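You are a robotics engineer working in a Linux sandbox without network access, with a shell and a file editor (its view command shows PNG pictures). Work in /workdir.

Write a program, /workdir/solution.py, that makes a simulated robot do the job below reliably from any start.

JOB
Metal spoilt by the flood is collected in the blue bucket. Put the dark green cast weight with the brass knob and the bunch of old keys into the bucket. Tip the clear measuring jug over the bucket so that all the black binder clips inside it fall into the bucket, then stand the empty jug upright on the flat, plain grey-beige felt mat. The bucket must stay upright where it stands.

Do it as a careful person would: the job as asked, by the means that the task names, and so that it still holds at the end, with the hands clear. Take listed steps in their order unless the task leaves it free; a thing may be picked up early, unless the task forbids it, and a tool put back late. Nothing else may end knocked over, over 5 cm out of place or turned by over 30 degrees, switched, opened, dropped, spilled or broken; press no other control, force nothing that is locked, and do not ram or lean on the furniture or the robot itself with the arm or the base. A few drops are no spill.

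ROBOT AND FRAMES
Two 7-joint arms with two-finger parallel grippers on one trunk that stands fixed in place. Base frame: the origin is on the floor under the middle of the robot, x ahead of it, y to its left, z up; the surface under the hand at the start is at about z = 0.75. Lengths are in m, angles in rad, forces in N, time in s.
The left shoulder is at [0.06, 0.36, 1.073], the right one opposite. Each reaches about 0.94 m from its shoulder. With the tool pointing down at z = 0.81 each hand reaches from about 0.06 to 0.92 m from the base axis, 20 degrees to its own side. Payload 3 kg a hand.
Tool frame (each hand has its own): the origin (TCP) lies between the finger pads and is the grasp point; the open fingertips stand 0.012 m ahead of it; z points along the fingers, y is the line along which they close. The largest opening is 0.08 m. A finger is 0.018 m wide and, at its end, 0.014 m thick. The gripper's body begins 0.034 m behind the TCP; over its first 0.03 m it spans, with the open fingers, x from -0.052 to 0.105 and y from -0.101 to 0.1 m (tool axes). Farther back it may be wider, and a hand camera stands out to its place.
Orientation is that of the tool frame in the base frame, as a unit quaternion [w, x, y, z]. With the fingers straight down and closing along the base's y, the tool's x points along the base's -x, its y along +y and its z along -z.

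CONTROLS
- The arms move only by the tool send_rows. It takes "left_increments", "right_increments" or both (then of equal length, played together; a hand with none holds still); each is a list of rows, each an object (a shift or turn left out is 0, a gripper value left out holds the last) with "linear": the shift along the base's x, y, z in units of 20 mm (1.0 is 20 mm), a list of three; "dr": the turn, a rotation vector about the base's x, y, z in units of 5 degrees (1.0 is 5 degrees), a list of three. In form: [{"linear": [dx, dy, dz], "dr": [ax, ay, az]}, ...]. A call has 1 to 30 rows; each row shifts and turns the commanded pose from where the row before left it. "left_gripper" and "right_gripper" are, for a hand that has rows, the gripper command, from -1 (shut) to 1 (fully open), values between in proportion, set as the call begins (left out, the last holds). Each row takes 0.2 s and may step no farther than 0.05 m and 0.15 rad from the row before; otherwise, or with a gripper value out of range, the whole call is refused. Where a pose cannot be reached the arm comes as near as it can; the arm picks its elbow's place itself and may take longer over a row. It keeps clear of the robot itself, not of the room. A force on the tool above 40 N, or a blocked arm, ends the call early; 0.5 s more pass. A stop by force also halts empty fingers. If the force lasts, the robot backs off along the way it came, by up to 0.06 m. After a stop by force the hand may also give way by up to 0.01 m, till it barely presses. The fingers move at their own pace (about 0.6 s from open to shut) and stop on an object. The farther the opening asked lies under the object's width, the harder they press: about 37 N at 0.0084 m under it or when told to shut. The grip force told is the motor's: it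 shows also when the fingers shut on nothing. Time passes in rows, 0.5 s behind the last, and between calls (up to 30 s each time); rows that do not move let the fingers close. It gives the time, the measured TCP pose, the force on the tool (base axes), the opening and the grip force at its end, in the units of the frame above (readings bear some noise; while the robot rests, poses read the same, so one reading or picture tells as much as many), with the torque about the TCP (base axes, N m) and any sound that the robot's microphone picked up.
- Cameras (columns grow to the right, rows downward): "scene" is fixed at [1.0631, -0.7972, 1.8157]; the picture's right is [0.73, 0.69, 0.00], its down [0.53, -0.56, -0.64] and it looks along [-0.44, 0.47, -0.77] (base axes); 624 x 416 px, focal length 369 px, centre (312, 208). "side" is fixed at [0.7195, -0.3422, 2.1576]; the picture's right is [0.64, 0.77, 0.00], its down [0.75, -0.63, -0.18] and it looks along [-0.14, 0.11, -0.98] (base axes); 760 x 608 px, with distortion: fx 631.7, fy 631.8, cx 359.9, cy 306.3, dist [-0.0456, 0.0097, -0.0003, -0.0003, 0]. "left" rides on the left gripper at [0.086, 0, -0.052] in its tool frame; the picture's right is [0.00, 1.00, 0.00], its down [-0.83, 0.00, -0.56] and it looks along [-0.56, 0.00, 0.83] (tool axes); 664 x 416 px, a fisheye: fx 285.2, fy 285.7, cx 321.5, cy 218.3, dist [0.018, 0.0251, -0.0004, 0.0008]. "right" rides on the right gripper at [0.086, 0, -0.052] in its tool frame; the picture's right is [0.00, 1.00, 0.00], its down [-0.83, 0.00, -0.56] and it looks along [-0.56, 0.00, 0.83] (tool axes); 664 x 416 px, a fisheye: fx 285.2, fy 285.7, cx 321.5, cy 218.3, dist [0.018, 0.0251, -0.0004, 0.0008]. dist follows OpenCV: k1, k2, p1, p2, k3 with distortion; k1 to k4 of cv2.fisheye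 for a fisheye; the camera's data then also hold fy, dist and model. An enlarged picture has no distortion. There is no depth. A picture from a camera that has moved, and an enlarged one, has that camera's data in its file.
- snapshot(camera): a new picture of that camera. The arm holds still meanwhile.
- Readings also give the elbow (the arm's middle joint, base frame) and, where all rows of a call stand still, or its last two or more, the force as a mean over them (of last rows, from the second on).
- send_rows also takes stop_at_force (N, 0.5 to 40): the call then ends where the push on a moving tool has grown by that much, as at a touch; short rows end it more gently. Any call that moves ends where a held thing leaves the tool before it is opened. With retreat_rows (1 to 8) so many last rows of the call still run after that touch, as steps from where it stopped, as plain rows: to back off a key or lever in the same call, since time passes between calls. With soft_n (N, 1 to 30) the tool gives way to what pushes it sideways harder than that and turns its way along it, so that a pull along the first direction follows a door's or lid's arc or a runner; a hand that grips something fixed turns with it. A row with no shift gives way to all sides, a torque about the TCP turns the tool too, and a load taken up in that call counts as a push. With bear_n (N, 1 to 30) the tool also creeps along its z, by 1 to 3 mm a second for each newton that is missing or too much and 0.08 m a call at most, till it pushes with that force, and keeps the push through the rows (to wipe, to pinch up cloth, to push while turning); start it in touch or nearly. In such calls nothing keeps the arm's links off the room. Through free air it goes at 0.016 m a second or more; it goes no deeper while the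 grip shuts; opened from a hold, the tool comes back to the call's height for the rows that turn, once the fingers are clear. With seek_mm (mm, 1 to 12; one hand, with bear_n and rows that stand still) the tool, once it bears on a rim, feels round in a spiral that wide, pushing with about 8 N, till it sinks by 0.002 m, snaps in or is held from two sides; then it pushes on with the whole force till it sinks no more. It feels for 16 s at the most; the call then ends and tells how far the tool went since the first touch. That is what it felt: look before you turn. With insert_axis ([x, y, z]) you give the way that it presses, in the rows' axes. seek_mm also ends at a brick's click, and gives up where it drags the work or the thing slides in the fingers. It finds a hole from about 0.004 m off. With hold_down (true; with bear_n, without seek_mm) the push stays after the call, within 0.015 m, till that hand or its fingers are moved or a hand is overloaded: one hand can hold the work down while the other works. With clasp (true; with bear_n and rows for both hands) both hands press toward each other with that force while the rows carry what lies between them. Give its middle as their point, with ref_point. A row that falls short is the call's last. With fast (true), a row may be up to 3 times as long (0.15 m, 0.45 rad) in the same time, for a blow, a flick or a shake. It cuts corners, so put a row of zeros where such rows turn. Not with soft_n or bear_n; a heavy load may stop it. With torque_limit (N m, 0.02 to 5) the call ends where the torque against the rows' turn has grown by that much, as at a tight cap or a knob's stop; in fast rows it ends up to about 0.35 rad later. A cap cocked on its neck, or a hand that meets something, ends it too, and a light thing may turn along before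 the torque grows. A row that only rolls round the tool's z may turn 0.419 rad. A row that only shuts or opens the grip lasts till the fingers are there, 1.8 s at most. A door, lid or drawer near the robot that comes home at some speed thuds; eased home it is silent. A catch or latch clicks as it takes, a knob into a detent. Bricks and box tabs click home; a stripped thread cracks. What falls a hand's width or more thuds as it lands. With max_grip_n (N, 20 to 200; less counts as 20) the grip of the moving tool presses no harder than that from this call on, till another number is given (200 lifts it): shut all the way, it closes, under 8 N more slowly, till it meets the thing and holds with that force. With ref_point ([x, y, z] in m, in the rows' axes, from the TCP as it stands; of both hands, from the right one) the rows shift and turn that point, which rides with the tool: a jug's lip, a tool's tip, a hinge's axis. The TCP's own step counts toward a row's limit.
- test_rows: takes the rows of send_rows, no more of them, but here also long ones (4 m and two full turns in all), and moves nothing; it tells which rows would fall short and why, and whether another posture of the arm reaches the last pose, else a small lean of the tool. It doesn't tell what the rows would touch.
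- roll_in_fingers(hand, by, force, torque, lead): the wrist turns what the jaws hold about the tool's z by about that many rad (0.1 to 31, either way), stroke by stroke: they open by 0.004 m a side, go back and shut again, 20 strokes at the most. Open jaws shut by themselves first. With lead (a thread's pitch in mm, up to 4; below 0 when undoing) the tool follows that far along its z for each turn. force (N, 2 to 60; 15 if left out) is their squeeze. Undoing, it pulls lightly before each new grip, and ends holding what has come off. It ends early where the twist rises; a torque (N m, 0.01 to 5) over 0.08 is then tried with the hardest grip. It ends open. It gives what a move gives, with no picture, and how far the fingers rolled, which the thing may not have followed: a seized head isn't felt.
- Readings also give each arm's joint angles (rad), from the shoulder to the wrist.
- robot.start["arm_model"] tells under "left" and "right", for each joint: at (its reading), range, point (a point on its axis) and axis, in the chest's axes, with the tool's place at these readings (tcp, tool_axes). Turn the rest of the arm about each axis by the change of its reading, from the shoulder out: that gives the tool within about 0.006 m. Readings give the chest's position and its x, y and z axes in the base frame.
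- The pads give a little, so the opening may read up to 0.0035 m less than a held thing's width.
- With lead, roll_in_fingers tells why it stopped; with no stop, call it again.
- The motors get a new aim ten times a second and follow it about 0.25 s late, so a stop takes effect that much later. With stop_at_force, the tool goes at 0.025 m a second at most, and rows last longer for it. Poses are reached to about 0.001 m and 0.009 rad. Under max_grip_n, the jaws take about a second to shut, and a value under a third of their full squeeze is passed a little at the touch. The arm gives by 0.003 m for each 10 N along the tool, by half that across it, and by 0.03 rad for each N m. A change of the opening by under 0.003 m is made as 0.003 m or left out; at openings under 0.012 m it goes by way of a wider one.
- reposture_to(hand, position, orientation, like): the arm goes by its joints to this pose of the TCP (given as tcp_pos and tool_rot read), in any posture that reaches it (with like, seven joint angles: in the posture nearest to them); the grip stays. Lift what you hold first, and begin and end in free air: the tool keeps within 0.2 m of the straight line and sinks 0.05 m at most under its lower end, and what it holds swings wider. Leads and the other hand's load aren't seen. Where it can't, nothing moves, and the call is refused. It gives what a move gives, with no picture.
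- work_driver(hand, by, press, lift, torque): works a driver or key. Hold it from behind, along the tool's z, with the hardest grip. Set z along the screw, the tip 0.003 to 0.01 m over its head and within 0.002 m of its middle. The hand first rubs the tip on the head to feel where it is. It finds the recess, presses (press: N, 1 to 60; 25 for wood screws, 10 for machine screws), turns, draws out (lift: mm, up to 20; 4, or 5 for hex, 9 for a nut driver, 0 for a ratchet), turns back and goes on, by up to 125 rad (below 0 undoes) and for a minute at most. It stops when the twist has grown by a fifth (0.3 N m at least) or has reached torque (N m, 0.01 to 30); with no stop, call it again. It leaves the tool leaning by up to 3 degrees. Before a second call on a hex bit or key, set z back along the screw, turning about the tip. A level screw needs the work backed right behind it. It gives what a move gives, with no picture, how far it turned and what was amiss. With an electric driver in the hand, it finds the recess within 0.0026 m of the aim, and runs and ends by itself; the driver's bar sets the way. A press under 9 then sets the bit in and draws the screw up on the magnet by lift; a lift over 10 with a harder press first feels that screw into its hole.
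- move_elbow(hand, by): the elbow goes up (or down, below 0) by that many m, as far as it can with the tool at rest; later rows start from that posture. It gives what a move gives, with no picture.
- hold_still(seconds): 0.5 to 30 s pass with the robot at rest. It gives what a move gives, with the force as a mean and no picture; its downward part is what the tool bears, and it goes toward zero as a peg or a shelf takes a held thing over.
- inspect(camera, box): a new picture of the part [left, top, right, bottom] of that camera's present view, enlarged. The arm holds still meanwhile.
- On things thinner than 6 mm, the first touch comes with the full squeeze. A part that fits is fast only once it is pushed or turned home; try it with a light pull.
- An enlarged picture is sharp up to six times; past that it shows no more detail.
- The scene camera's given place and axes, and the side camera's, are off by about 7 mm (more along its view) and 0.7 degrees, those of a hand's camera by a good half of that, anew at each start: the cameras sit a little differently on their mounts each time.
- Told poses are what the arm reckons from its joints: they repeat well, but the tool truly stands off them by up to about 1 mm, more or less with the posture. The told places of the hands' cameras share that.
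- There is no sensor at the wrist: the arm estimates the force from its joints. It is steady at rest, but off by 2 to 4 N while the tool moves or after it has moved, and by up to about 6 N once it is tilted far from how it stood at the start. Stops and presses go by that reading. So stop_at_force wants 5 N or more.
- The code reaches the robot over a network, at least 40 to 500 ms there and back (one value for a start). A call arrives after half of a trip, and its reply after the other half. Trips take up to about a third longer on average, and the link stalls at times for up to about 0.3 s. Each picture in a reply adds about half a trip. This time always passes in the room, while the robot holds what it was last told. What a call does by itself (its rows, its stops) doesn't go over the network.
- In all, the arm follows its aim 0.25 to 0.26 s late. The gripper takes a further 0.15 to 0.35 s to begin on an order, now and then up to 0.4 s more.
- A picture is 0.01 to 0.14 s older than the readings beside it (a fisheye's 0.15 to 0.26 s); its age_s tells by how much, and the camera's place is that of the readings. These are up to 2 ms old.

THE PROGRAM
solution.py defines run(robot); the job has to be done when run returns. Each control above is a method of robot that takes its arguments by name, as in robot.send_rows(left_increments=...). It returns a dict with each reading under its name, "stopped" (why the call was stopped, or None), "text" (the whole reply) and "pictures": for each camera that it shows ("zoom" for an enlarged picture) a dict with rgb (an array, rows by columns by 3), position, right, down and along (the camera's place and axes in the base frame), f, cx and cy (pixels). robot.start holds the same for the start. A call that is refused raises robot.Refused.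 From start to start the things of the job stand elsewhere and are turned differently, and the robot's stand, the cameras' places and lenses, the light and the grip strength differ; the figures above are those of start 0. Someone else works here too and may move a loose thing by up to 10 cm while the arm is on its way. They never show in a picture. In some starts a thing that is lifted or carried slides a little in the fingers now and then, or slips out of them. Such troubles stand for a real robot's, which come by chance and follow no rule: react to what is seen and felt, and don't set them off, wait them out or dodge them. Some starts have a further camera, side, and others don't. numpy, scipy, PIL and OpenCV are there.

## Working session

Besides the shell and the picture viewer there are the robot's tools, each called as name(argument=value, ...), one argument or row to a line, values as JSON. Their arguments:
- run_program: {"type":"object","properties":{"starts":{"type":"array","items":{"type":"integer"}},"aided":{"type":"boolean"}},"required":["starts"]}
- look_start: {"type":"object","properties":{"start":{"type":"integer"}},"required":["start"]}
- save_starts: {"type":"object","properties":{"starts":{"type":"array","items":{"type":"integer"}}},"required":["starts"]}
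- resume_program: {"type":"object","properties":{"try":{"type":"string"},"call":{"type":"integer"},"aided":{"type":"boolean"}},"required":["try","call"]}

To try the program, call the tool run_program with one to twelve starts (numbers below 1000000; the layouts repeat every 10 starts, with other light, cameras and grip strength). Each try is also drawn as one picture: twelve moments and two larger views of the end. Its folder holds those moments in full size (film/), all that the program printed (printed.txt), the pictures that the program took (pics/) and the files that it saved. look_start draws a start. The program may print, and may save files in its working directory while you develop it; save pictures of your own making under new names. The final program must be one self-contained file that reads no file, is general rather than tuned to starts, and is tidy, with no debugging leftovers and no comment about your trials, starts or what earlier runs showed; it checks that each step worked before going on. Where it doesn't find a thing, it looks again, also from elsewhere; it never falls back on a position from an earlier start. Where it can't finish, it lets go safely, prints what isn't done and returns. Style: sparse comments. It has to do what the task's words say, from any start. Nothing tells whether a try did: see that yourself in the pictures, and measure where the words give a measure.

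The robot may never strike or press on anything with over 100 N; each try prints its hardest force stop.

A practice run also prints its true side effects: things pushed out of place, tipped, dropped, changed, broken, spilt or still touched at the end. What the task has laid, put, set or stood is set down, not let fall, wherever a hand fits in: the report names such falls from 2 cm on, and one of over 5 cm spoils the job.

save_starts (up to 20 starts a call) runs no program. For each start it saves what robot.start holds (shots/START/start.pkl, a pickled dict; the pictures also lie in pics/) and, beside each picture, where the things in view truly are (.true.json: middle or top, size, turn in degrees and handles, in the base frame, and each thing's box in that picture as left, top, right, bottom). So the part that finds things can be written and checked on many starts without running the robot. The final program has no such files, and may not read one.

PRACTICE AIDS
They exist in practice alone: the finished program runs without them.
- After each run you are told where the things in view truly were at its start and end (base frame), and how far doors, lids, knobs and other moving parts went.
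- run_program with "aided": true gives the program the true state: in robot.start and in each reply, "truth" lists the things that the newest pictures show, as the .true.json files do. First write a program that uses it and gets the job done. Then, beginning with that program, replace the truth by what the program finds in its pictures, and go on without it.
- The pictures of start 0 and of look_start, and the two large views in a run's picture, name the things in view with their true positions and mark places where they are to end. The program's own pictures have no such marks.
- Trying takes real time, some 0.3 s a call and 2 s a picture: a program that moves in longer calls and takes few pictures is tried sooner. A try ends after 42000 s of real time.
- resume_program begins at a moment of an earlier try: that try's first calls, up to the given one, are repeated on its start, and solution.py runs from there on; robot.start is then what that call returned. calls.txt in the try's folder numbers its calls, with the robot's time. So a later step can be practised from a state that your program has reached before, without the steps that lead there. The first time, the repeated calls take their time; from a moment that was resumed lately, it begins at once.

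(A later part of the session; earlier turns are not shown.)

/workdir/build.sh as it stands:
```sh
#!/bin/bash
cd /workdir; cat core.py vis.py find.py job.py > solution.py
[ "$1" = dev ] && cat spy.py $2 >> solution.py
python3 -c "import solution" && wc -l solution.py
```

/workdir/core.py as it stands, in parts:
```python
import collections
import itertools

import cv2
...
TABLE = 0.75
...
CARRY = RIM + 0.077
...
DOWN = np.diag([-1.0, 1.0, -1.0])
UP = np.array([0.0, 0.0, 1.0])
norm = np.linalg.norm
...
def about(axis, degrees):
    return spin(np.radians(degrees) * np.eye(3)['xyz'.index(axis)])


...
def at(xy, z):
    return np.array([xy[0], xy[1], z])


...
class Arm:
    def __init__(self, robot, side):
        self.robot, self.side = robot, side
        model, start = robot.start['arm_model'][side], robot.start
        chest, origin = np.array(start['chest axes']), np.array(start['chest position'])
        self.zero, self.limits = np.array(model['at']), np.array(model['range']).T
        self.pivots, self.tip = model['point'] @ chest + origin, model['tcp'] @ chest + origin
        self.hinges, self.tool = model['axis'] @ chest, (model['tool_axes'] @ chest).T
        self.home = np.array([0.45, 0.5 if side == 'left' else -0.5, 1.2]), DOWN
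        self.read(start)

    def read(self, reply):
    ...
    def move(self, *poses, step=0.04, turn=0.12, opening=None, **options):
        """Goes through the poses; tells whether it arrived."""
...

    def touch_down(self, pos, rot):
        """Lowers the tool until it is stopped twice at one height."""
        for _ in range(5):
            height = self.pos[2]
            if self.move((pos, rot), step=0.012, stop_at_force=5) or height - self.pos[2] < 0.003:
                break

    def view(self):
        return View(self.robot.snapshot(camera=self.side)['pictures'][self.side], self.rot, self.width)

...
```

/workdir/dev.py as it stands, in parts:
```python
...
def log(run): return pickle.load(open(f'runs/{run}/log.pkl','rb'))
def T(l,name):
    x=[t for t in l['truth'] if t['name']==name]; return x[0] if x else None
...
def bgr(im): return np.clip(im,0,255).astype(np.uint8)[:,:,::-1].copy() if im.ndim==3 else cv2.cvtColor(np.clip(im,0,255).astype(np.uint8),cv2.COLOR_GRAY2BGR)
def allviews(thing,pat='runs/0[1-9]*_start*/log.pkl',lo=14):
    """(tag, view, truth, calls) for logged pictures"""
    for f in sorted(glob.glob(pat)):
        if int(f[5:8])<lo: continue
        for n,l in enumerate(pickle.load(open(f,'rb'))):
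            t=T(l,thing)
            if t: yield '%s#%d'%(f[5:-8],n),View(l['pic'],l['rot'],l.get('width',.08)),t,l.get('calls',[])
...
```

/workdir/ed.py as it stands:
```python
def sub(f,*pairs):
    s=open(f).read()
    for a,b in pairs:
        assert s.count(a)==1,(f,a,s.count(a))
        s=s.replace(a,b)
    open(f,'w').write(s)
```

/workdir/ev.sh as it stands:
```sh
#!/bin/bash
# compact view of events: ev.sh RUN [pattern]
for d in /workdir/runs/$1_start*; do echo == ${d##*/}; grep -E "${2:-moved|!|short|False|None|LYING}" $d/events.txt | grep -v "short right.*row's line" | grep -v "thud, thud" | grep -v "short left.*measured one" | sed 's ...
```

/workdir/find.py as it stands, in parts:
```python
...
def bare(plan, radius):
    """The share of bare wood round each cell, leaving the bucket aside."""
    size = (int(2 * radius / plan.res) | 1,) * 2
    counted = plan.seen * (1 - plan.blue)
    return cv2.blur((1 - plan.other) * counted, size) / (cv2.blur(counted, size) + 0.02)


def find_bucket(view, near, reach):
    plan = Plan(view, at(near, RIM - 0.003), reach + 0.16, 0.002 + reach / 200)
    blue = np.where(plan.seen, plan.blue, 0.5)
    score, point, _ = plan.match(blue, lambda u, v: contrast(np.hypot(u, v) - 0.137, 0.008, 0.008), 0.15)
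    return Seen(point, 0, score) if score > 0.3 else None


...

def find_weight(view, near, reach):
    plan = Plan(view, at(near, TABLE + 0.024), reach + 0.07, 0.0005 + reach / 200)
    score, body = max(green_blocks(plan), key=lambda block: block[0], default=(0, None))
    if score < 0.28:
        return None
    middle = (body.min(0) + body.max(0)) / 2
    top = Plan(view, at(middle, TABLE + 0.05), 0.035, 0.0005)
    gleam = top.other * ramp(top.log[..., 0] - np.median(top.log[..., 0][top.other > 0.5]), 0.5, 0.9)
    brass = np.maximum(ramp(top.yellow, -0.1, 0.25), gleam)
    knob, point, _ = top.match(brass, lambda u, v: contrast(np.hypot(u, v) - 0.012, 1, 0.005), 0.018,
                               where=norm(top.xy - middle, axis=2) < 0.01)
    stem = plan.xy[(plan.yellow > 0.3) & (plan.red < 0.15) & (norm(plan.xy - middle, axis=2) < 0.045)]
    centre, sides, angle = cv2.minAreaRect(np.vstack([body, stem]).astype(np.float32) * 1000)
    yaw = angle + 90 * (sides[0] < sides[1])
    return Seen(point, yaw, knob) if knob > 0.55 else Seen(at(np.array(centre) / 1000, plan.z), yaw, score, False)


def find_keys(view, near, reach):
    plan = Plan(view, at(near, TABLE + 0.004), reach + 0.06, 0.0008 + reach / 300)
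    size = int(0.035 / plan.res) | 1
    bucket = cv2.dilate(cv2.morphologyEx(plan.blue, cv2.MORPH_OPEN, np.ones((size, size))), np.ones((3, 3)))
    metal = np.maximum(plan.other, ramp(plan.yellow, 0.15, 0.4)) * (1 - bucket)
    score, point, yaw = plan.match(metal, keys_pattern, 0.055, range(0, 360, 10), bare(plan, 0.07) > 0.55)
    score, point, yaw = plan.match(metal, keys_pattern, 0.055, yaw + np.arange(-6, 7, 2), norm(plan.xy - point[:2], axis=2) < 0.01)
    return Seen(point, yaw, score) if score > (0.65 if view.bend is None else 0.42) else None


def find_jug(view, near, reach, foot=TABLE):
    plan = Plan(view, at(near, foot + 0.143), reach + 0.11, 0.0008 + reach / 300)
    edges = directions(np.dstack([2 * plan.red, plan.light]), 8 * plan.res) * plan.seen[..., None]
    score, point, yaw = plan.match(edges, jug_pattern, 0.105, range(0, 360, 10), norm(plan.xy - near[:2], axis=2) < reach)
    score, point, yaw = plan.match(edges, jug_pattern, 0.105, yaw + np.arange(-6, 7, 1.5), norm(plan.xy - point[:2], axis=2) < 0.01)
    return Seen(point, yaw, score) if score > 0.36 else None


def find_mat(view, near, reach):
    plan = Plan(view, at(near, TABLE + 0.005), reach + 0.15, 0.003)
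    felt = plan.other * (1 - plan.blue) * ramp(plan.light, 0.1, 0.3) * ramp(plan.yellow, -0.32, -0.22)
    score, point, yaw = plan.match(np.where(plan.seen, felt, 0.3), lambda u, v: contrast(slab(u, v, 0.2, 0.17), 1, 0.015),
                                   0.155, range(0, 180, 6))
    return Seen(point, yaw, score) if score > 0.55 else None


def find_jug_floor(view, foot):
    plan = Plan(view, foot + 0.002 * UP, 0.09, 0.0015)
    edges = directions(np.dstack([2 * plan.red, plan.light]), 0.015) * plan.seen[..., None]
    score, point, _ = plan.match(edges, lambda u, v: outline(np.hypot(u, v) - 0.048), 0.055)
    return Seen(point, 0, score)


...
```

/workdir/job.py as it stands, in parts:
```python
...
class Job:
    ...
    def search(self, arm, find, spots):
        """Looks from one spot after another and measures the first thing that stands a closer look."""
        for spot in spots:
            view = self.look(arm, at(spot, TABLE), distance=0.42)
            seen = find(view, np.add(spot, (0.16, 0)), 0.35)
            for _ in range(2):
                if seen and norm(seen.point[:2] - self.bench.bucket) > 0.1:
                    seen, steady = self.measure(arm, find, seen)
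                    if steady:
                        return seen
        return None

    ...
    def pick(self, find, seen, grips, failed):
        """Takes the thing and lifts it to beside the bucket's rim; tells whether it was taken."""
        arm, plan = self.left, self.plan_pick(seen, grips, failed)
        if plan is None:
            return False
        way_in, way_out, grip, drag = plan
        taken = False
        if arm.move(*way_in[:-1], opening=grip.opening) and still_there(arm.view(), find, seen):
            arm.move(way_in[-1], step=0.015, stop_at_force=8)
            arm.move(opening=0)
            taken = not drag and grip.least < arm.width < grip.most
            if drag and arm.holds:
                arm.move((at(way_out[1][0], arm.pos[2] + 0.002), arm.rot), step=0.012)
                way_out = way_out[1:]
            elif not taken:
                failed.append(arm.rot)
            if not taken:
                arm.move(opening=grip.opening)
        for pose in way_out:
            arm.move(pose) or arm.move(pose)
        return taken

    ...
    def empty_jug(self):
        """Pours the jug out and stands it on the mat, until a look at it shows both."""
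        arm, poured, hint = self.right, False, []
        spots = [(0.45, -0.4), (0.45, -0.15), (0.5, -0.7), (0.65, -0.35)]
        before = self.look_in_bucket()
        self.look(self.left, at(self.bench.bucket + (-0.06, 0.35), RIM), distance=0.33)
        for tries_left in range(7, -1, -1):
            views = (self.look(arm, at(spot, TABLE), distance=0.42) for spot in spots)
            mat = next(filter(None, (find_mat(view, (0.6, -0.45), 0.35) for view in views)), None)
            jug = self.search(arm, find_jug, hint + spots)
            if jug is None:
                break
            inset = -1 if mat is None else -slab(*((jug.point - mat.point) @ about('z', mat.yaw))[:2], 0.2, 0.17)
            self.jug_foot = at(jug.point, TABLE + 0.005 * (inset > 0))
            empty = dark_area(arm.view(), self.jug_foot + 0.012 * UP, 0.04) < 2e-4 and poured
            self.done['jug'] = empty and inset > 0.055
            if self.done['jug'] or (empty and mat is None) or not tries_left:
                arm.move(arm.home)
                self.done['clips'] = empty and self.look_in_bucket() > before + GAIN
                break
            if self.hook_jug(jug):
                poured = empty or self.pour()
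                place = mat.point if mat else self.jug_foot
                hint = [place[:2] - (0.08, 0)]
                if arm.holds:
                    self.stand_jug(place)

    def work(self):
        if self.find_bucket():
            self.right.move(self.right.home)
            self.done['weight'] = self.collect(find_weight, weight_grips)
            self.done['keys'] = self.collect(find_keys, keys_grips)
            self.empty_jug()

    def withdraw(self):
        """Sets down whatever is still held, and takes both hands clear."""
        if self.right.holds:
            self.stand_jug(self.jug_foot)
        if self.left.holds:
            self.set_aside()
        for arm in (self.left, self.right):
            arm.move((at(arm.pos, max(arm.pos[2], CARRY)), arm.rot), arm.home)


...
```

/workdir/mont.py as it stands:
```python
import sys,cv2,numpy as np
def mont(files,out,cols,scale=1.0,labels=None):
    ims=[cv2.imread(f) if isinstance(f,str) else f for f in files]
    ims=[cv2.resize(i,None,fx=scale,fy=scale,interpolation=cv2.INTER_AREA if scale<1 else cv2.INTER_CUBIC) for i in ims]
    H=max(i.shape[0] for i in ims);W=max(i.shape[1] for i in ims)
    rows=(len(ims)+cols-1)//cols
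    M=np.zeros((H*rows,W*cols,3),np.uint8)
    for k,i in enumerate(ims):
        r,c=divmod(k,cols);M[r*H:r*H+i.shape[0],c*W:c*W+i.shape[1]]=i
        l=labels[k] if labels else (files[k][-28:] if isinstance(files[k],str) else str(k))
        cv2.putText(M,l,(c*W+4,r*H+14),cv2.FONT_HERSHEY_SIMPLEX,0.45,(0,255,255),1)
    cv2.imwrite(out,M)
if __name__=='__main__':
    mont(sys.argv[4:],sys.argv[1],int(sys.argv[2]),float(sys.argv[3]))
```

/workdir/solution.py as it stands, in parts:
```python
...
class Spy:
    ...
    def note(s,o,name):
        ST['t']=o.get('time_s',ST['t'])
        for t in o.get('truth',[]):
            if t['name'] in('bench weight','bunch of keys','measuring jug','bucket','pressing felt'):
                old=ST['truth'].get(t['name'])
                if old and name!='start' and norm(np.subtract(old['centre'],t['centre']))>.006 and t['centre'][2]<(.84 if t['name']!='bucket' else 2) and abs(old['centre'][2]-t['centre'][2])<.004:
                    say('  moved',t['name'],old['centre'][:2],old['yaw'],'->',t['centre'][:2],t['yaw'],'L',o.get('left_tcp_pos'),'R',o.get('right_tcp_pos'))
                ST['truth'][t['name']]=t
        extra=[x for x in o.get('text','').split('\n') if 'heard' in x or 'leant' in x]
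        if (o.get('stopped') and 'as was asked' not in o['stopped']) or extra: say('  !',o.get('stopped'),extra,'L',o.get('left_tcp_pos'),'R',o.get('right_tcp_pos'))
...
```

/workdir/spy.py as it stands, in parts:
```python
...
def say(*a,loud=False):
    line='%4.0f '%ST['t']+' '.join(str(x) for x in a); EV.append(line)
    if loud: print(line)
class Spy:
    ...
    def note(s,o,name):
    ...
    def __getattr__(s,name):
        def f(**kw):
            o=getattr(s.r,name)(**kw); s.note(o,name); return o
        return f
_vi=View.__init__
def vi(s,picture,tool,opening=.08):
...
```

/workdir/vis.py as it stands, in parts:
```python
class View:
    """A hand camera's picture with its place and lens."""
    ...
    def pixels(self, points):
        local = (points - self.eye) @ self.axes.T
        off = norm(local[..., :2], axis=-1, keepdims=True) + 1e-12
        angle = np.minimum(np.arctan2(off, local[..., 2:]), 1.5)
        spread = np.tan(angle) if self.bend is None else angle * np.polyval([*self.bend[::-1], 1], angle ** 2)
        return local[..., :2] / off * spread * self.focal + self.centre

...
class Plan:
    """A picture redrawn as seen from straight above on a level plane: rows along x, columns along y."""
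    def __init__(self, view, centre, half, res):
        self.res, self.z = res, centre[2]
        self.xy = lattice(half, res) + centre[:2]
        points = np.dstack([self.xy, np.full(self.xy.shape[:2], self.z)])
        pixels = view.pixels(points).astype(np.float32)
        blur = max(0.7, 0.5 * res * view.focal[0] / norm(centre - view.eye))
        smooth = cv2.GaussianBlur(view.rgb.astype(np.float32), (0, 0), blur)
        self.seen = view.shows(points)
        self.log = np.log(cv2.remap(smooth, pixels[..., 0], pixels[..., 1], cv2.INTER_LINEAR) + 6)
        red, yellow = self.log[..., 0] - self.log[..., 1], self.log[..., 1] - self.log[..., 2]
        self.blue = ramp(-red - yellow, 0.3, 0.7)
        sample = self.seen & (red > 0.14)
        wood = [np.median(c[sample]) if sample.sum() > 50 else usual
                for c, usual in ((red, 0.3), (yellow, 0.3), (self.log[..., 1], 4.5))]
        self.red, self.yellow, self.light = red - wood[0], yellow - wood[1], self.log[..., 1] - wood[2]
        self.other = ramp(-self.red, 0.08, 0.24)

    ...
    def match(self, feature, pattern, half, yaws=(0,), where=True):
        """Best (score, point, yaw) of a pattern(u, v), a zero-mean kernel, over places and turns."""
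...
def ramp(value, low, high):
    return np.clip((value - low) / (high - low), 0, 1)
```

```bash
cd /workdir && grep -E "find_keys" runs/017_start33/events.txt | head -12 | cut -c1-120; cat > t.py <<'E'
from dev import *
ims=[]
L=log('017_start32')
for n,l in enumerate(L):
    t=T(l,'bunch of keys')
    if l['t']>120 and l['t']<145: print(n,l['t'],t['centre'],t['tilt'])
L=log('017_start33'); ns=[n for n,l in enumerate(L) if any(c[0]=='find_keys' for c in l['calls'])][:2]
sel=[('017_start33',n) for n in ns]
L=log('017_start39'); ns=[n for n,l in enumerate(L) if any(c[0]=='find_keys' and c[1][1]==.04 for c in l['calls'])]
sel+=[('017_start39',n) for n in (ns[2]-1,ns[2],ns[3]-1,ns[3])]
for run,n in sel:
    l=log(run)[n]; v=View(l['pic'],l['rot'],l['width']); im=bgr(v.rgb); print(run,n,T(l,'bunch of keys'))
    for name,a in l['calls']:
        r=globals()[name](v,*a)
        if isinstance(r,Seen): cv2.circle(im,tuple(v.pixels(r.point).astype(int)),12,(0,255,0),1)
    ims.append(im if im.shape[0]==416 else np.pad(cv2.resize(im,(416,416)),((0,0),(0,248),(0,0))))
mont(ims,'v/a.png',2,.9)
E
python3 t.py | cut -c1-220
```

```text
  86    #23 find_keys (0.35,) [0.783 0.62 ] y36 s0.68 err [-9. -2.]
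  90    #24 find_keys (0.11,) [0.798 0.622] y36 s0.84 err [6. 0.]
  90    #25 find_keys (0.015,) None
  94    #26 find_keys (0.35,) [0.788 0.621] y36 s0.75 err [-4. -1.]
  98    #27 find_keys (0.11,) [0.795 0.624] y36 s0.86 err [3. 2.]
  98    #28 find_keys (0.015,) None
 102    #29 find_keys (0.35,) [0.786 0.619] y36 s0.70 err [-6. -3.]
 107    #30 find_keys (0.11,) [0.794 0.624] y36 s0.86 err [2. 2.]
 107    #31 find_keys (0.015,) None
 112    #32 find_keys (0.35,) [0.788 0.622] y36 s0.75 err [-4.  0.]
 116    #33 find_keys (0.11,) [0.795 0.623] y36 s0.86 err [3. 1.]
 116    #34 find_keys (0.015,) None
37 134.0 [0.515, 0.577, 0.003] 0
38 134.0 [0.515, 0.577, 0.003] 0
39 135.8 [0.515, 0.577, 0.003] 0
40 139.6 [0.515, 0.577, 0.003] 0
41 143.2 [0.515, 0.577, 0.003] 0
017_start33 23 {'name': 'bunch of keys', 'centre': [0.792, 0.622, 0.753], 'size': [0.07, 0.064, 0.007], 'yaw': 34.0, 'tilt': 0, 'foot_top_z': [0.75, 0.757]}
017_start33 24 {'name': 'bunch of keys', 'centre': [0.792, 0.622, 0.753], 'size': [0.07, 0.064, 0.007], 'yaw': 34.0, 'tilt': 0, 'foot_top_z': [0.75, 0.757]}
017_start39 51 {'name': 'bunch of keys', 'centre': [0.53, 0.384, 0.753], 'size': [0.07, 0.064, 0.007], 'yaw': -155.0, 'tilt': 0, 'foot_top_z': [0.75, 0.757]}
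017_start39 52 {'name': 'bunch of keys', 'centre': [0.53, 0.384, 0.753], 'size': [0.07, 0.064, 0.007], 'yaw': -155.0, 'tilt': 0, 'foot_top_z': [0.75, 0.757]}
017_start39 59 {'name': 'bunch of keys', 'centre': [0.531, 0.454, 0.753], 'size': [0.07, 0.064, 0.007], 'yaw': -148.0, 'tilt': 0, 'foot_top_z': [0.75, 0.757]}
017_start39 60 {'name': 'bunch of keys', 'centre': [0.531, 0.454, 0.753], 'size': [0.07, 0.064, 0.007], 'yaw': -148.0, 'tilt': 0, 'foot_top_z': [0.75, 0.757]}
```

View /workdir/v/a.png

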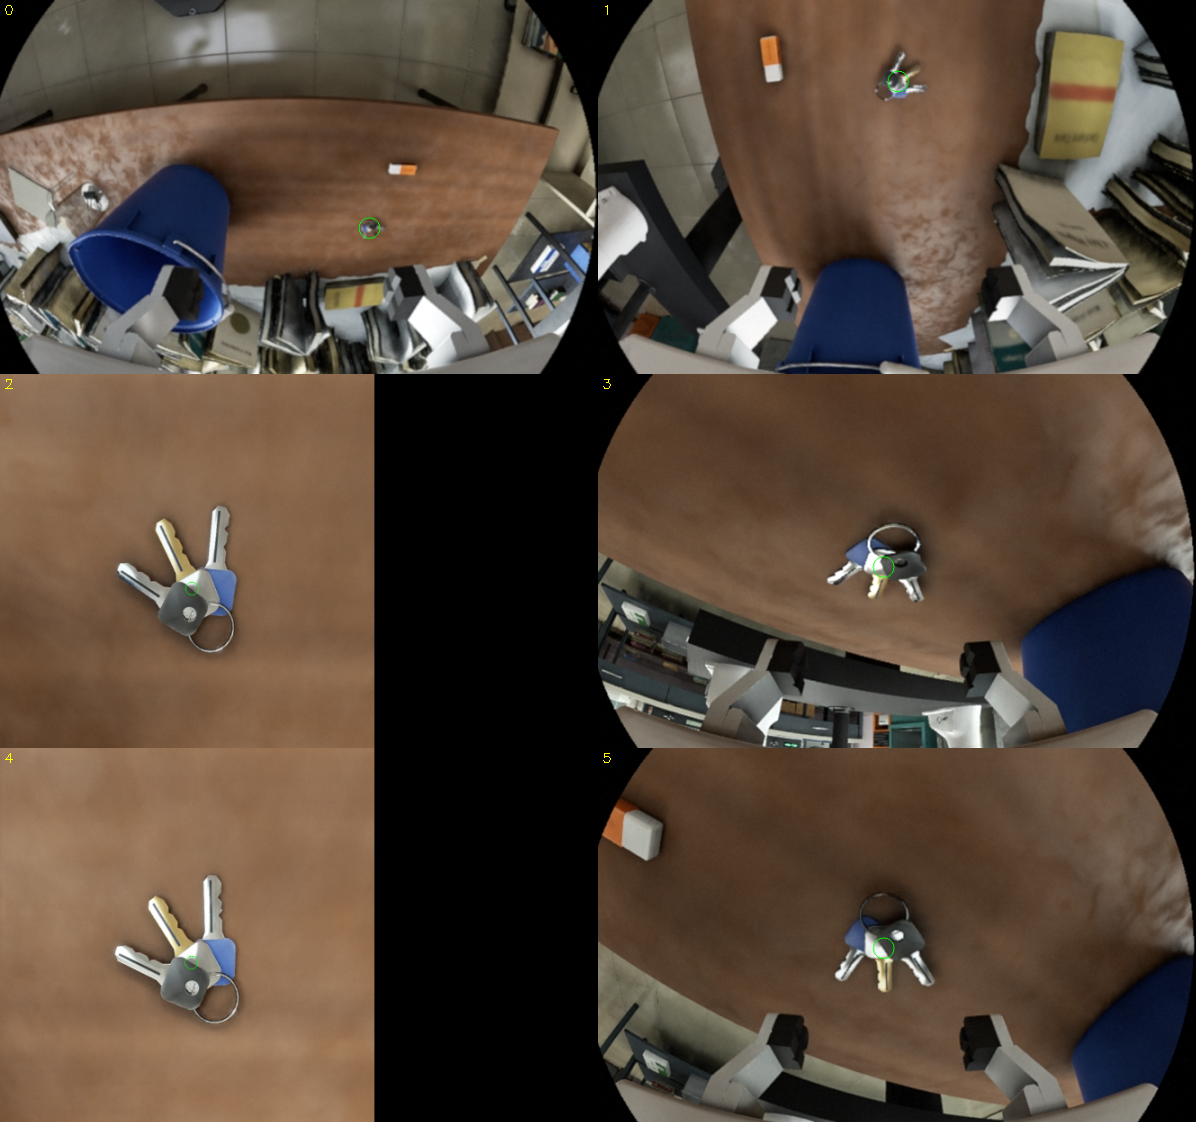

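```bash
cd /workdir && ls runs/017_start39 | head; grep -n -E "^ *1[123][0-9]" runs/017_start39/calls.txt | cut -c1-200 | sed -n '1,34p' | grep -v -E "snapshot|inspect"; cat > t.py <<'E'
from dev import *
l=log('017_start33')[25]; v=View(l['pic'],l['rot'],l['width']); near,reach=l['calls'][0][1]
plan = Plan(v, at(near, TABLE + 0.004), reach + 0.06, 0.0008 + reach / 300)
size = int(0.035 / plan.res) | 1
bucket = cv2.dilate(cv2.morphologyEx(plan.blue, cv2.MORPH_OPEN, np.ones((size, size))), np.ones((3, 3)))
metal = np.maximum(plan.other, ramp(plan.yellow, 0.15, 0.4)) * (1 - bucket)
print(plan.match(metal, keys_pattern, 0.055, range(0, 360, 10), bare(plan, 0.07) > 0.55), bare(plan,.07).max())
mont([cv2.resize(bgr(v.rgb),(354,354))]+[cv2.resize(bgr(x),(354,354)) for x in (np.exp(plan.log),metal*255,plan.seen*255.)],'v/a.png',4,.9)
E
python3 t.py
```

```text
calls.txt
events.txt
film
film.png
log.pkl
pics
printed.txt
solution.py
110:110 187.0 s send_rows
113:113 190.4 s send_rows
115:115 194.7 s send_rows
118:118 199.2 s send_rows
121:121 207.2 s send_rows
122:122 208.1 s send_rows
124:124 212.0 s send_rows
125:125 214.0 s send_rows
126:126 215.1 s send_rows
127:127 216.1 s send_rows
128:128 218.2 s send_rows
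129:129 219.1 s send_rows
130:130 220.7 s send_rows
131:131 221.6 s send_rows
132:132 226.6 s send_rows
135:135 229.8 s send_rows
137:137 234.0 s send_rows
(np.float32(0.59414256), array([0.795, 0.622, 0.754]), 40) 0.97068226
```

View /workdir/v/a.png

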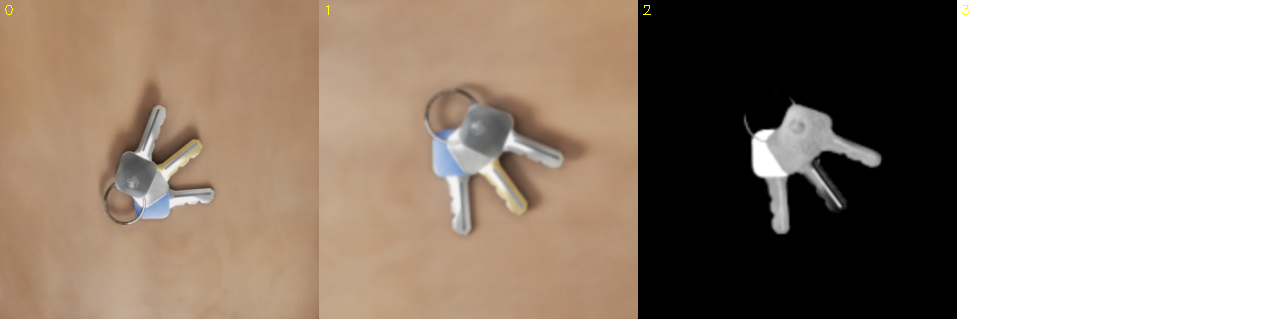

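```bash
cd /workdir && python3 - <<'E'
from ed import sub
sub('vis.py',("sample = self.seen & (red > 0.14)","sample = self.seen & (red > max(0.07, 0.5 * np.percentile(red * self.seen, 90)))"),
("""        self.red, self.yellow, self.light = red - wood[0], yellow - wood[1], self.log[..., 1] - wood[2]
""","""        self.red = (red - wood[0]) * max(1, 0.28 / wood[0])
        self.yellow, self.light = yellow - wood[1], self.log[..., 1] - wood[2]
"""))
E
cat > chk.py <<'E'
from dev import *
import sys
NAMES={'find_bucket':'bucket','find_weight':'bench weight','find_keys':'bunch of keys','find_jug':'measuring jug','find_jug_floor':'measuring jug','find_mat':'pressing felt'}
fn=sys.argv[1]; lo=int(sys.argv[2]) if len(sys.argv)>2 else 15
src=open('find.py').read()
for a,b in (('(0.55 if view.bend is None else 0.42)','0'),('(0.65 if view.bend is None else 0.42)','0'),('if score > 0.36 else','if score > 0 else'),('if score > 0.3 else','if score > 0 else'),('score) if score > 0.55 else','score) if score > 0 else')): src=src.replace(a,b)
exec(src)
res={}
for tag,v,t,calls in allviews(NAMES[fn],lo=lo):
    for n,a in calls:
        if n!=fn: continue
        r=globals()[fn](v,*a)
        c=np.array(t['centre'][:2])-(.015*about('z',t['yaw'])[:2,0] if 'jug' in fn else 0)
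        kind=('zoom' if v.bend is None else 'wide%.2f'%a[1], 'none' if r is None else 'hit' if norm(r.point[:2]-c)<.025 else 'false')
        res.setdefault(kind,[]).append((round(float(r.score),2) if r else 0,tag.replace('_start','/')))
for k in sorted(res):
    x=sorted(res[k],reverse=k[1]=='false'); print(k,len(x),'median',x[len(x)//2][0],*['%s %s,'%e for e in x[:4]])
E
OMP_NUM_THREADS=1 python3 chk.py find_keys & OMP_NUM_THREADS=1 python3 chk.py find_weight > /tmp/w.txt; wait; cat /tmp/w.txt; grep -E "^14[0-9]" runs/017_start39/calls.txt | head -5
cat core.py vis.py > solution.py; cat >> solution.py <<'E'

def run(robot):
    a=Arm(robot,'left'); print(a.pos,a.joints)
    p=a.pos+0.06*a.rot[:,2]; p[2]=.7615
    real=robot.send_rows
    class R:
        def send_rows(s,**k):
            o=real(**k); print(o['text'][:600]); return o
    a.robot=R()
    a.move((p,a.rot),step=.015,stop_at_force=8)
E
```

```text
('wide0.04', 'hit') 35 median 0.85 0.33 015/0#28, 0.76 017/35#68, 0.8 017/30#44, 0.81 016/2#20,
('wide0.11', 'false') 24 median 0.36 0.53 016/9#50, 0.5 016/9#44, 0.47 016/9#42, 0.46 016/9#39,
('wide0.11', 'hit') 76 median 0.85 0.72 015/4#16, 0.72 015/4#18, 0.81 017/35#24, 0.81 017/35#34,
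('wide0.33', 'false') 16 median 0.44 0.55 016/9#38, 0.53 016/9#43, 0.48 016/9#41, 0.48 016/1#27,
('wide0.33', 'hit') 12 median 0.76 0.63 016/8#15, 0.68 016/2#15, 0.71 016/1#15, 0.72 015/4#15,
('wide0.35', 'false') 11 median 0.44 0.53 017/32#49, 0.53 017/32#45, 0.46 017/32#39, 0.45 017/32#43,
('wide0.35', 'hit') 29 median 0.77 0.68 017/33#23, 0.7 017/32#23, 0.7 017/32#31, 0.7 017/33#29,
('zoom', 'false') 8 median 0.45 0.53 016/9#45, 0.52 016/9#40, 0.47 016/9#51, 0.45 017/32#53,
('zoom', 'hit') 76 median 0.89 0.8 016/8#19, 0.82 015/4#17, 0.82 015/4#19, 0.84 016/8#17,
('wide0.04', 'hit') 19 median 0.66 0.55 015/5#9, 0.55 017/35#17, 0.57 015/4#9, 0.62 017/39#25,
('wide0.04', 'none') 5 median 0 0 017/30#17, 0 017/32#17, 0 017/33#17, 0 017/35#9,
('wide0.11', 'hit') 48 median 0.76 0.58 015/4#7, 0.62 016/7#5, 0.64 016/2#5, 0.65 017/32#15,
('wide0.11', 'none') 1 median 0 0 016/6#5,
('wide0.33', 'hit') 11 median 0.68 0.58 015/5#4, 0.6 015/4#4, 0.63 016/7#4, 0.64 015/0#4,
('wide0.33', 'none') 1 median 0 0 016/2#4,
('wide0.35', 'hit') 13 median 0.67 0.62 017/33#4, 0.63 017/35#12, 0.64 017/30#4, 0.64 017/35#4,
('zoom', 'hit') 48 median 0.92 0.66 017/32#16, 0.68 017/32#14, 0.71 017/33#14, 0.77 017/33#16,
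140 238.4 s send_rows
141 238.7 s snapshot
142 239.2 s inspect
143 245.6 s send_rows
144 245.8 s snapshot
```

resume_program(
  try="017_start39",
  call=143,
)

```text
start 39: the program ran to its end; ended at 249 s after 1 calls; force stops 1, the hardest at 40 N; side effects: none; picture: runs/018_start39/film.png
truly, at the start (base frame, m): bench weight middle [0.421, 0.438, 0.777], turned -10.0 degrees; bucket middle [0.606, 0.137, 0.882], turned -171.0 degrees; bunch of keys middle [0.698, 0.493, 0.753], turned 155.0 degrees; measuring jug middle [0.585, -0.144, 0.822], turned 180.0 degrees; binder clip middle [0.617, -0.144, 0.762], turned -90.0 degrees; binder clip middle [0.594, -0.144, 0.778], turned -90.0 degrees; pressing felt middle [0.503, -0.503, 0.752], turned 162.0 degrees; bucket handle middle [0.586, 0.268, 0.988], turned to 93.0 degrees (shut 93.0, open -93.0)
truly, at the end (base frame, m): bench weight middle [0.611, 0.141, 0.781], turned 83.0 degrees; bucket middle [0.611, 0.129, 0.882], turned -171.0 degrees; bunch of keys middle [0.531, 0.454, 0.753], turned -148.0 degrees; measuring jug middle [0.585, -0.144, 0.822], turned 180.0 degrees; binder clip middle [0.617, -0.144, 0.762], turned -90.0 degrees; binder clip middle [0.594, -0.144, 0.778], turned -90.0 degrees; pressing felt middle [0.503, -0.503, 0.752], turned 162.0 degrees; eraser middle [0.52, 0.636, 0.756], turned -90.0 degrees; bucket handle middle [0.59, 0.26, 0.988], turned to 93.0 degrees (shut 93.0, open -93.0); fanned book middle [0.93, 0.338, 0.853], turned -71.0 degrees; toppled book middle [0.968, 0.525, 0.765], turned -174.0 degrees
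truly, parts that move: bucket handle turns from 93 (shut) to -93 (open) degrees: 93 at the start, 93 to 93 on the way, 93 at the end
[0.5321 0.4559 0.8218] [ 2.002 -0.475 -2.292  2.407 -0.738  0.532 -2.232]
time_s: 249.0
left_tcp_pos: [0.5326, 0.4558, 0.7632]
left_tool_rot: [0.0, 0.956, 0.292, -0.002]
left_force: [1.1, -1.4, 0.3]
left_moment: [0.35, -0.01, 0.09]
left_gripper_width: 0.0659
left_finger_force: 0.1
left_joint angles: [2.15, -0.62, -2.478, 2.342, -0.93, 0.463, -2.096]
left_elbow: [0.2319, 0.53, 1.2919]
right_tcp_pos: [0.4494, -0.5, 1.2001]
right_tool_rot: [-0.001, 0.001, 1.0, 0.001]
right_force: [0.5, 0.1, -1.1]
right_moment: [0.09, -0.26, -0.09]
right_gripper_width: 0.08
right_finger_force: 0.1
right_joint angles: [0.15, -0.506, -0.393, 2.201, -0.188, 1.419, -0.168]
right_elbow: [-0.
```

```bash
cd /workdir && ./ev.sh 017 'TEST|measure|plan_pick|grip|!|short' 150 | sed 's/np.True_/T/; s/ERR//; s/[()]//g; s/.L \[/ L[/' | grep -v "None \['heard" | awk '/==/{p=($2 ~ /start3[056]/)} p'
cat core.py vis.py > solution.py; cat >> solution.py <<'E'

def run(robot):
    a=Arm(robot,'left')
    p=a.pos+0.06*a.rot[:,2]; p[2]=.7615
    real=robot.send_rows
    class R:
        def send_rows(s,**k):
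            o=real(**k); print(o['time_s'],o['left_tcp_pos'],o['left_force'],o['left_gripper_width'],o['stopped']); return o
    a.robot=R()
    a.move((p+.006*UP,a.rot),step=.015,stop_at_force=8)
    a.move((p,a.rot),step=.0006,stop_at_force=6)
    a.move(opening=0)
    a.move(opening=.08)
    a.move((np.array([.45,.5,1.3]),DOWN))
    o=robot.reposture_to(hand='left',position=[.45,.5,1.3],orientation=[0,0,1,0],like=[0.278, -0.019, 0.08, 1.463, 0.002, 1.696, 0.358]); print(o['time_s'],o['left_joint angles'],o['left_tcp_pos'],o['stopped'],a.joints,a.zero)
E
```

```text
== 017_start30
  17 measure T, [0.6218, 0.3714], '', [ 1.8, -1.6], 'dyaw 1', 'tilt', 0, 'r 0.371' 
  17 plan_pick 'yaw0 lean0', 'r 0.371', 'back 0.92', 4, 'skew -8', '' 
  24   grip left 0.0236 [0.622  0.3714 0.7964]
  33 TEST drop at r 0.186
  48 measure T, [0.5633, 0.1745], '', [ 1.3, -1.5], 'dyaw 0', 'tilt', 0, 'r 0.183' 
  48 plan_pick 'yaw75 lean48', 'r 0.183', 'back 0.86', 4, 'skew 64', '' cpu 2.0
  60   grip left 0.0236 [0.5637 0.174  0.7955]
  98 measure T, [0.7236, 0.4516], '', [ 1.6, -1.4], 'dyaw 4', 'tilt', 0, 'r 0.468' 
  98 plan_pick 'yaw6 lean0', 'r 0.468', 'back 0.95', 4, 'skew 0', '' 
 106   grip left 0.0497 [0.7232 0.4515 0.7621]
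 113 TEST drop at r 0.208
 127 measure T, [0.5766, 0.2331], '', [ 1.6, -2.9], 'dyaw -2', 'tilt', 180, 'r 0.238' 
 127 plan_pick 'yaw76 lean36', 'r 0.238', 'back 0.88', 4, 'skew -70', '' cpu 2.2
 140   grip left 0.0427 [0.5766 0.2334 0.7655]
 146 TEST drop at r 0.208
 161 measure T, [0.5826, 0.244 ], '', [ 0.6, -2. ], 'dyaw -1', 'tilt', 180, 'r 0.248' 
 161 plan_pick 'yaw-92 lean18', 'r 0.248', 'back 0.88', 5, 'skew 0', '' 
 172   short left [0.5827 0.2443 0.7658] for [0.583 0.244 0.764] row's line, as far along as the tool got [ 2.395 -0.822 -2.346  2.217 -0.644  0.412 -
 174   grip left 0.036 [0.5831 0.2445 0.7672]
 181 TEST drop at r 0.200
 196 measure T, [0.5993, 0.2137], '', [ 2.3, -1.3], 'dyaw 2', 'tilt', 0, 'r 0.217' 
 196 plan_pick 'yaw-114 lean6', 'r 0.217', 'back 0.90', 4, 'skew 0', '' 
 207   grip left 0.0497 [0.5987 0.2132 0.7641]
 208   !  2 left hand: the held thing left the tool [] L[0.6007, 0.2186, 0.8071]
 230 measure T, [0.6118, 0.2122], '', [ 2.8, -1.8], 'dyaw 1', 'tilt', 0, 'r 0.214' 
 230 plan_pick 'yaw-104 lean6', 'r 0.214', 'back 0.91', 4, 'skew 0', '' 
 240   grip left 0.0493 [0.6115 0.2115 0.7641]
== 017_start35
  15 measure T, [0.7219, 0.1967], '', [-0.1, -1.3], 'dyaw 0', 'tilt', 0, 'r 0.282' 
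  15 plan_pick 'yaw60 lean18', 'r 0.282', 'back 1.02', 4, 'skew -31', '' cpu 3.9
  28   grip left 0.0235 [0.7221 0.1972 0.7963]
  34 TEST drop at r 0.207
  47 measure T, [0.6084, 0.1348], '', [-0.6, -1.2], 'dyaw -0', 'tilt', 0, 'r 0.222' 
  47 plan_pick 'yaw-30 lean24', 'r 0.222', 'back 0.91', 4, 'skew 47', '' cpu 1.2
  56   grip left 0.0235 [0.6082 0.1344 0.7967]
  93 measure T, [0.8285, 0.2798], '', [-0.5, -1.2], 'dyaw 4', 'tilt', 0, 'r 0.395' 
  93 plan_pick 'yaw-16 lean0', 'r 0.395', 'back 1.00', 4, 'skew 0', '' 
 101   grip left 0.0496 [0.8291 0.2798 0.7622]
 108 TEST drop at r 0.172
 120 measure T, [0.8068, 0.2439], '', [-1.2, -1.1], 'dyaw 1', 'tilt', 0, 'r 0.354' 
 120 plan_pick 'yaw-84 lean0', 'r 0.354', 'back 1.03', 4, 'skew 0', '' 
 129   grip left 0.0493 [0.8067 0.2441 0.7622]
 130   !  2 left hand: the held thing left the tool [] L[0.8067, 0.2438, 0.821] R [0.4505, -0.5001, 1.2001]
 150 measure T, [0.8108, 0.2353], '', [-1.2, -1.7], 'dyaw 1', 'tilt', 0, 'r 0.348' 
 150 plan_pick 'yaw-88 lean6', 'r 0.348', 'back 1.03', 4, 'skew 0', '' 
 159   short left [0.8109 0.2368 0.7629] for [0.811 0.235 0.762] row's line, as far along as the tool got [ 0.431  1.161 -0.457  1.129  0.649  0.97  -
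 160   grip left 0.049 [0.8104 0.2361 0.7631]
 164   !  5 left hand: the held thing left the tool ['heard: thud'] L[0.7003, 0.1999, 0.9636] R [0.4506, -0.4998, 1.2]
 181 measure T, [0.6781, 0.2262], '', [ 0.1, -1.8], 'dyaw 2', 'tilt', 0, 'r 0.307' 
 181 plan_pick 'yaw-116 lean0', 'r 0.307', 'back 0.98', 5, 'skew 0', '' 
 195   grip left 0.0496 [0.6779 0.2261 0.7625]
 196   !  1 left hand: the held thing left the tool [] L[0.6784, 0.2269, 0.8201] R [0.4507, -0.4999, 1.1999]
 221 measure T, [0.6759, 0.2267], '', [-0.1, -2.3], 'dyaw 1', 'tilt', 0, 'r 0.307' 
 221 plan_pick 'yaw-120 lean0', 'r 0.307', 'back 0.98', 5, 'skew 0', '' 
 234   grip left 0.0493 [0.6761 0.2266 0.7627]
 238   !  6 left hand: the held thing left the tool ['heard: thud'] L[0.6226, 0.1799, 1.0152] R [0.4507, -0.4997, 1.2002]
 260 measure T, [0.7559, 0.1033], '', [-0.1, -2.7], 'dyaw 0', 'tilt', 180, 'r 0.204' 
 260 plan_pick 'yaw-80 lean18', 'r 0.204', 'back 1.02', 5, 'skew -90', '' 
 273   grip left 0.0687 [0.7555 0.1037 0.7647]
 286   short left [0.6389 0.2496 0.7659] for [0.638 0.249 0.762] row's line, as far along as the tool got [ 2.513 -0.906 -2.321  1.962 -1.011  0.752  
 287   short left [0.6389 0.2494 0.7645] for [0.638 0.249 0.762] row's line, as far along as the tool got [ 2.515 -0.913 -2.32   1.953 -1.007  0.764  
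 308 measure T, [0.6332, 0.2481], '', [ 0.2, -1.9], 'dyaw -2', 'tilt', 180, 'r 0.330' 
 308 plan_pick 'yaw-92 lean0', 'r 0.330', 'back 0.93', 4, 'skew 0', '' 
 318   grip left 0.0496 [0.6329 0.2472 0.7622]
== 017_start36
  16 measure T, [0.5351, 0.2495], '', [-0.9,  1.5], 'dyaw 0', 'tilt', 0, 'r 0.278' 
  16 plan_pick 'yaw-30 lean0', 'r 0.278', 'back 0.84', 4, 'skew -78', '' 
  25   grip left 0.0234 [0.5346 0.25   0.7962]
  26   !  2 left hand: the held thing left the tool [] L[0.5352, 0.2493, 0.8553]
  47 measure T, [0.536, 0.25 ], '', [-1.,  1.], 'dyaw -0', 'tilt', 0, 'r 0.279' 
  47 plan_pick 'yaw-30 lean0', 'r 0.279', 'back 0.84', 4, 'skew -80', '' 
  56   grip left 0.0234 [0.5355 0.2504 0.7965]
  94 measure T, [0.6944, 0.2417], '', [-0.6,  1.7], 'dyaw 3', 'tilt', 0, 'r 0.280' 
  94 plan_pick 'yaw-172 lean6', 'r 0.280', 'back 0.95', 5, 'skew 0', '' 
 111   grip left 0.0491 [0.695  0.2417 0.7632]
 112   !  2 left hand: the held thing left the tool [] L[0.6988, 0.2428, 0.8083]
 142 measure T, [0.6937, 0.256 ], '', [-0.3,  2. ], 'dyaw 3', 'tilt', 0, 'r 0.293' 
 142 plan_pick 'yaw-172 lean0', 'r 0.293', 'back 0.95', 5, 'skew 0', '' 
 158   grip left 0.0491 [0.6941 0.2565 0.7625]
 160   !  2 left hand: the held thing left the tool [] L[0.6933, 0.2566, 0.8208]
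 187 measure T, [0.6958, 0.2539], '', [-0.2,  0.9], 'dyaw 3', 'tilt', 0, 'r 0.293' 
 187 plan_pick 'yaw-170 lean0', 'r 0.293', 'back 0.95', 5, 'skew 0', '' 
 204   grip left 0.0491 [0.6956 0.2542 0.7622]
 211 TEST drop at r 0.165
 232 measure T, [0.6581, 0.2202], '', [-0.9,  0.2], 'dyaw 0', 'tilt', 180, 'r 0.250' 
 232 plan_pick 'yaw-156 lean12', 'r 0.250', 'back 0.96', 5, 'skew 12', '' 
 247   !  1 left hand: the held thing left the tool [] L[0.6595, 0.2198, 0.7689]
 247   grip left 0.0 [0.6595 0.2198 0.7689]
 267 measure T, [0.6741, 0.2318], '', [-0.9, -0.2], 'dyaw -1', 'tilt', 180, 'r 0.266' 
 267 plan_pick 'yaw8 lean24', 'r 0.266', 'back 0.97', 5, 'skew 12', '' 
 280   grip left 0.0218 [0.6761 0.2324 0.7694]
```

resume_program(
  try="017_start39",
  call=143,
)

```text
start 39: the program ran to its end; ended at 265 s after 6 calls; force stops 0; side effects: none; picture: runs/019_start39/film.png
truly, at the start (base frame, m): bench weight middle [0.421, 0.438, 0.777], turned -10.0 degrees; bucket middle [0.606, 0.137, 0.882], turned -171.0 degrees; bunch of keys middle [0.698, 0.493, 0.753], turned 155.0 degrees; measuring jug middle [0.585, -0.144, 0.822], turned 180.0 degrees; binder clip middle [0.617, -0.144, 0.762], turned -90.0 degrees; binder clip middle [0.594, -0.144, 0.778], turned -90.0 degrees; pressing felt middle [0.503, -0.503, 0.752], turned 162.0 degrees; bucket handle middle [0.586, 0.268, 0.988], turned to 93.0 degrees (shut 93.0, open -93.0)
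truly, at the end (base frame, m): bench weight middle [0.611, 0.141, 0.781], turned 83.0 degrees; bucket middle [0.611, 0.129, 0.882], turned -171.0 degrees; bunch of keys middle [0.531, 0.455, 0.753], turned -148.0 degrees; measuring jug middle [0.585, -0.144, 0.822], turned 180.0 degrees; binder clip middle [0.617, -0.144, 0.762], turned -90.0 degrees; binder clip middle [0.594, -0.144, 0.778], turned -90.0 degrees; pressing felt middle [0.503, -0.503, 0.752], turned 162.0 degrees; bucket handle middle [0.59, 0.26, 0.988], turned to 93.0 degrees (shut 93.0, open -93.0)
truly, parts that move: bucket handle turns from 93 (shut) to -93 (open) degrees: 93 at the start, 93 to 93 on the way, 93 at the end
248.4 [0.5326, 0.456, 0.7676] [1.0, -1.5, 0.8] 0.0659 None
251.5 [0.5316, 0.4562, 0.7629] [1.6, -1.3, 1.1] 0.0659 stopped in row 11 (left hand): the force on the tool changed by as much as was asked; the commanded pose now lies on the row's line, as far along as the tool got
253.3 [0.5317, 0.4562, 0.7629] [1.7, -1.3, 0.9] 0.049 None
254.7 [0.5317, 0.4563, 0.763] [1.6, -1.0, 0.9] 0.08 None
259.8 [0.4498, 0.5, 1.3002] [1.6, 0.1, 0.1] 0.08 None
264.6 [0.293, -0.473, -0.461, 1.897, -0.204, 1.674, -0.138] [0.4501, 0.5003, 1.3004] None [ 1.555  0.717 -2.365  1.871  0.49   1.799 -0.826] [ 0.13265 -0.2248   0.03246  1.71514  0.00785  1.65091  0.16528]
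```

```bash
cd /workdir && python3 - <<'E'
from ed import sub
sub('core.py',("""        self.home = np.array([0.45, 0.5 if side == 'left' else -0.5, 1.2]), DOWN""","""        self.home = np.array([0.45, 0.5 if side == 'left' else -0.5, 1.25]), DOWN"""),
("""    def touch_down(""","""    def go_home(self):
        \"\"\"Goes up and aside, and brings back an elbow that has wandered.\"\"\"
        self.move((at(self.pos, max(self.pos[2], CARRY)), self.rot), self.home, opening=0.08)
        if abs(self.joints - self.zero)[[0, 2]].max() > 0.8:
            with contextlib.suppress(self.robot.Refused):
                self.read(self.robot.reposture_to(hand=self.side, position=self.home[0].tolist(),
                                                  orientation=[0, 0, 1, 0], like=self.zero.tolist()))

    def touch_down("""),
("import itertools\n","import contextlib\nimport itertools\n"))
sub('job.py',("""        for spot in spots:
            view = self.look""","""        for spot in spots:
            arm.go_home()
            view = self.look"""),
("""            arm.move(way_in[-1], step=0.015, stop_at_force=8)
""","""            pos, rot = way_in[-1]
            if arm.move((pos - 0.01 * rot[:, 2], rot), step=0.015, stop_at_force=8):
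                arm.move((pos, rot), step=0.0006, stop_at_force=6)
"""),
("""        for arm in (self.left, self.right):
            arm.move((at(arm.pos, max(arm.pos[2], CARRY)), arm.rot), arm.home)
""","""        self.left.go_home()
        self.right.go_home()
"""),
("                arm.move(arm.home)\n","                arm.go_home()\n"),
("self.right.move(self.right.home)","self.right.go_home()"),
("""        for tries_left in range(7, -1, -1):
""","""        for tries_left in range(7, -1, -1):
            arm.go_home()
"""))
sub('find.py',("(0.65 if view.bend is None else 0.42)","(0.65 if view.bend is None else 0.45)"))
sub('spy.py',("o=getattr(s.r,name)(**kw); s.note(o,name); return o","o=getattr(s.r,name)(**kw); s.note(o,name)\n            if name=='reposture_to': say('  reposture',kw['hand'],o[kw['hand']+'_joint angles'])\n            return o"))
sub('chk.py',("(0.55 if view.bend is None else 0.42)","(0.65 if view.bend is None else 0.45)"))
E
./build.sh dev
```

```text
847 solution.py
```

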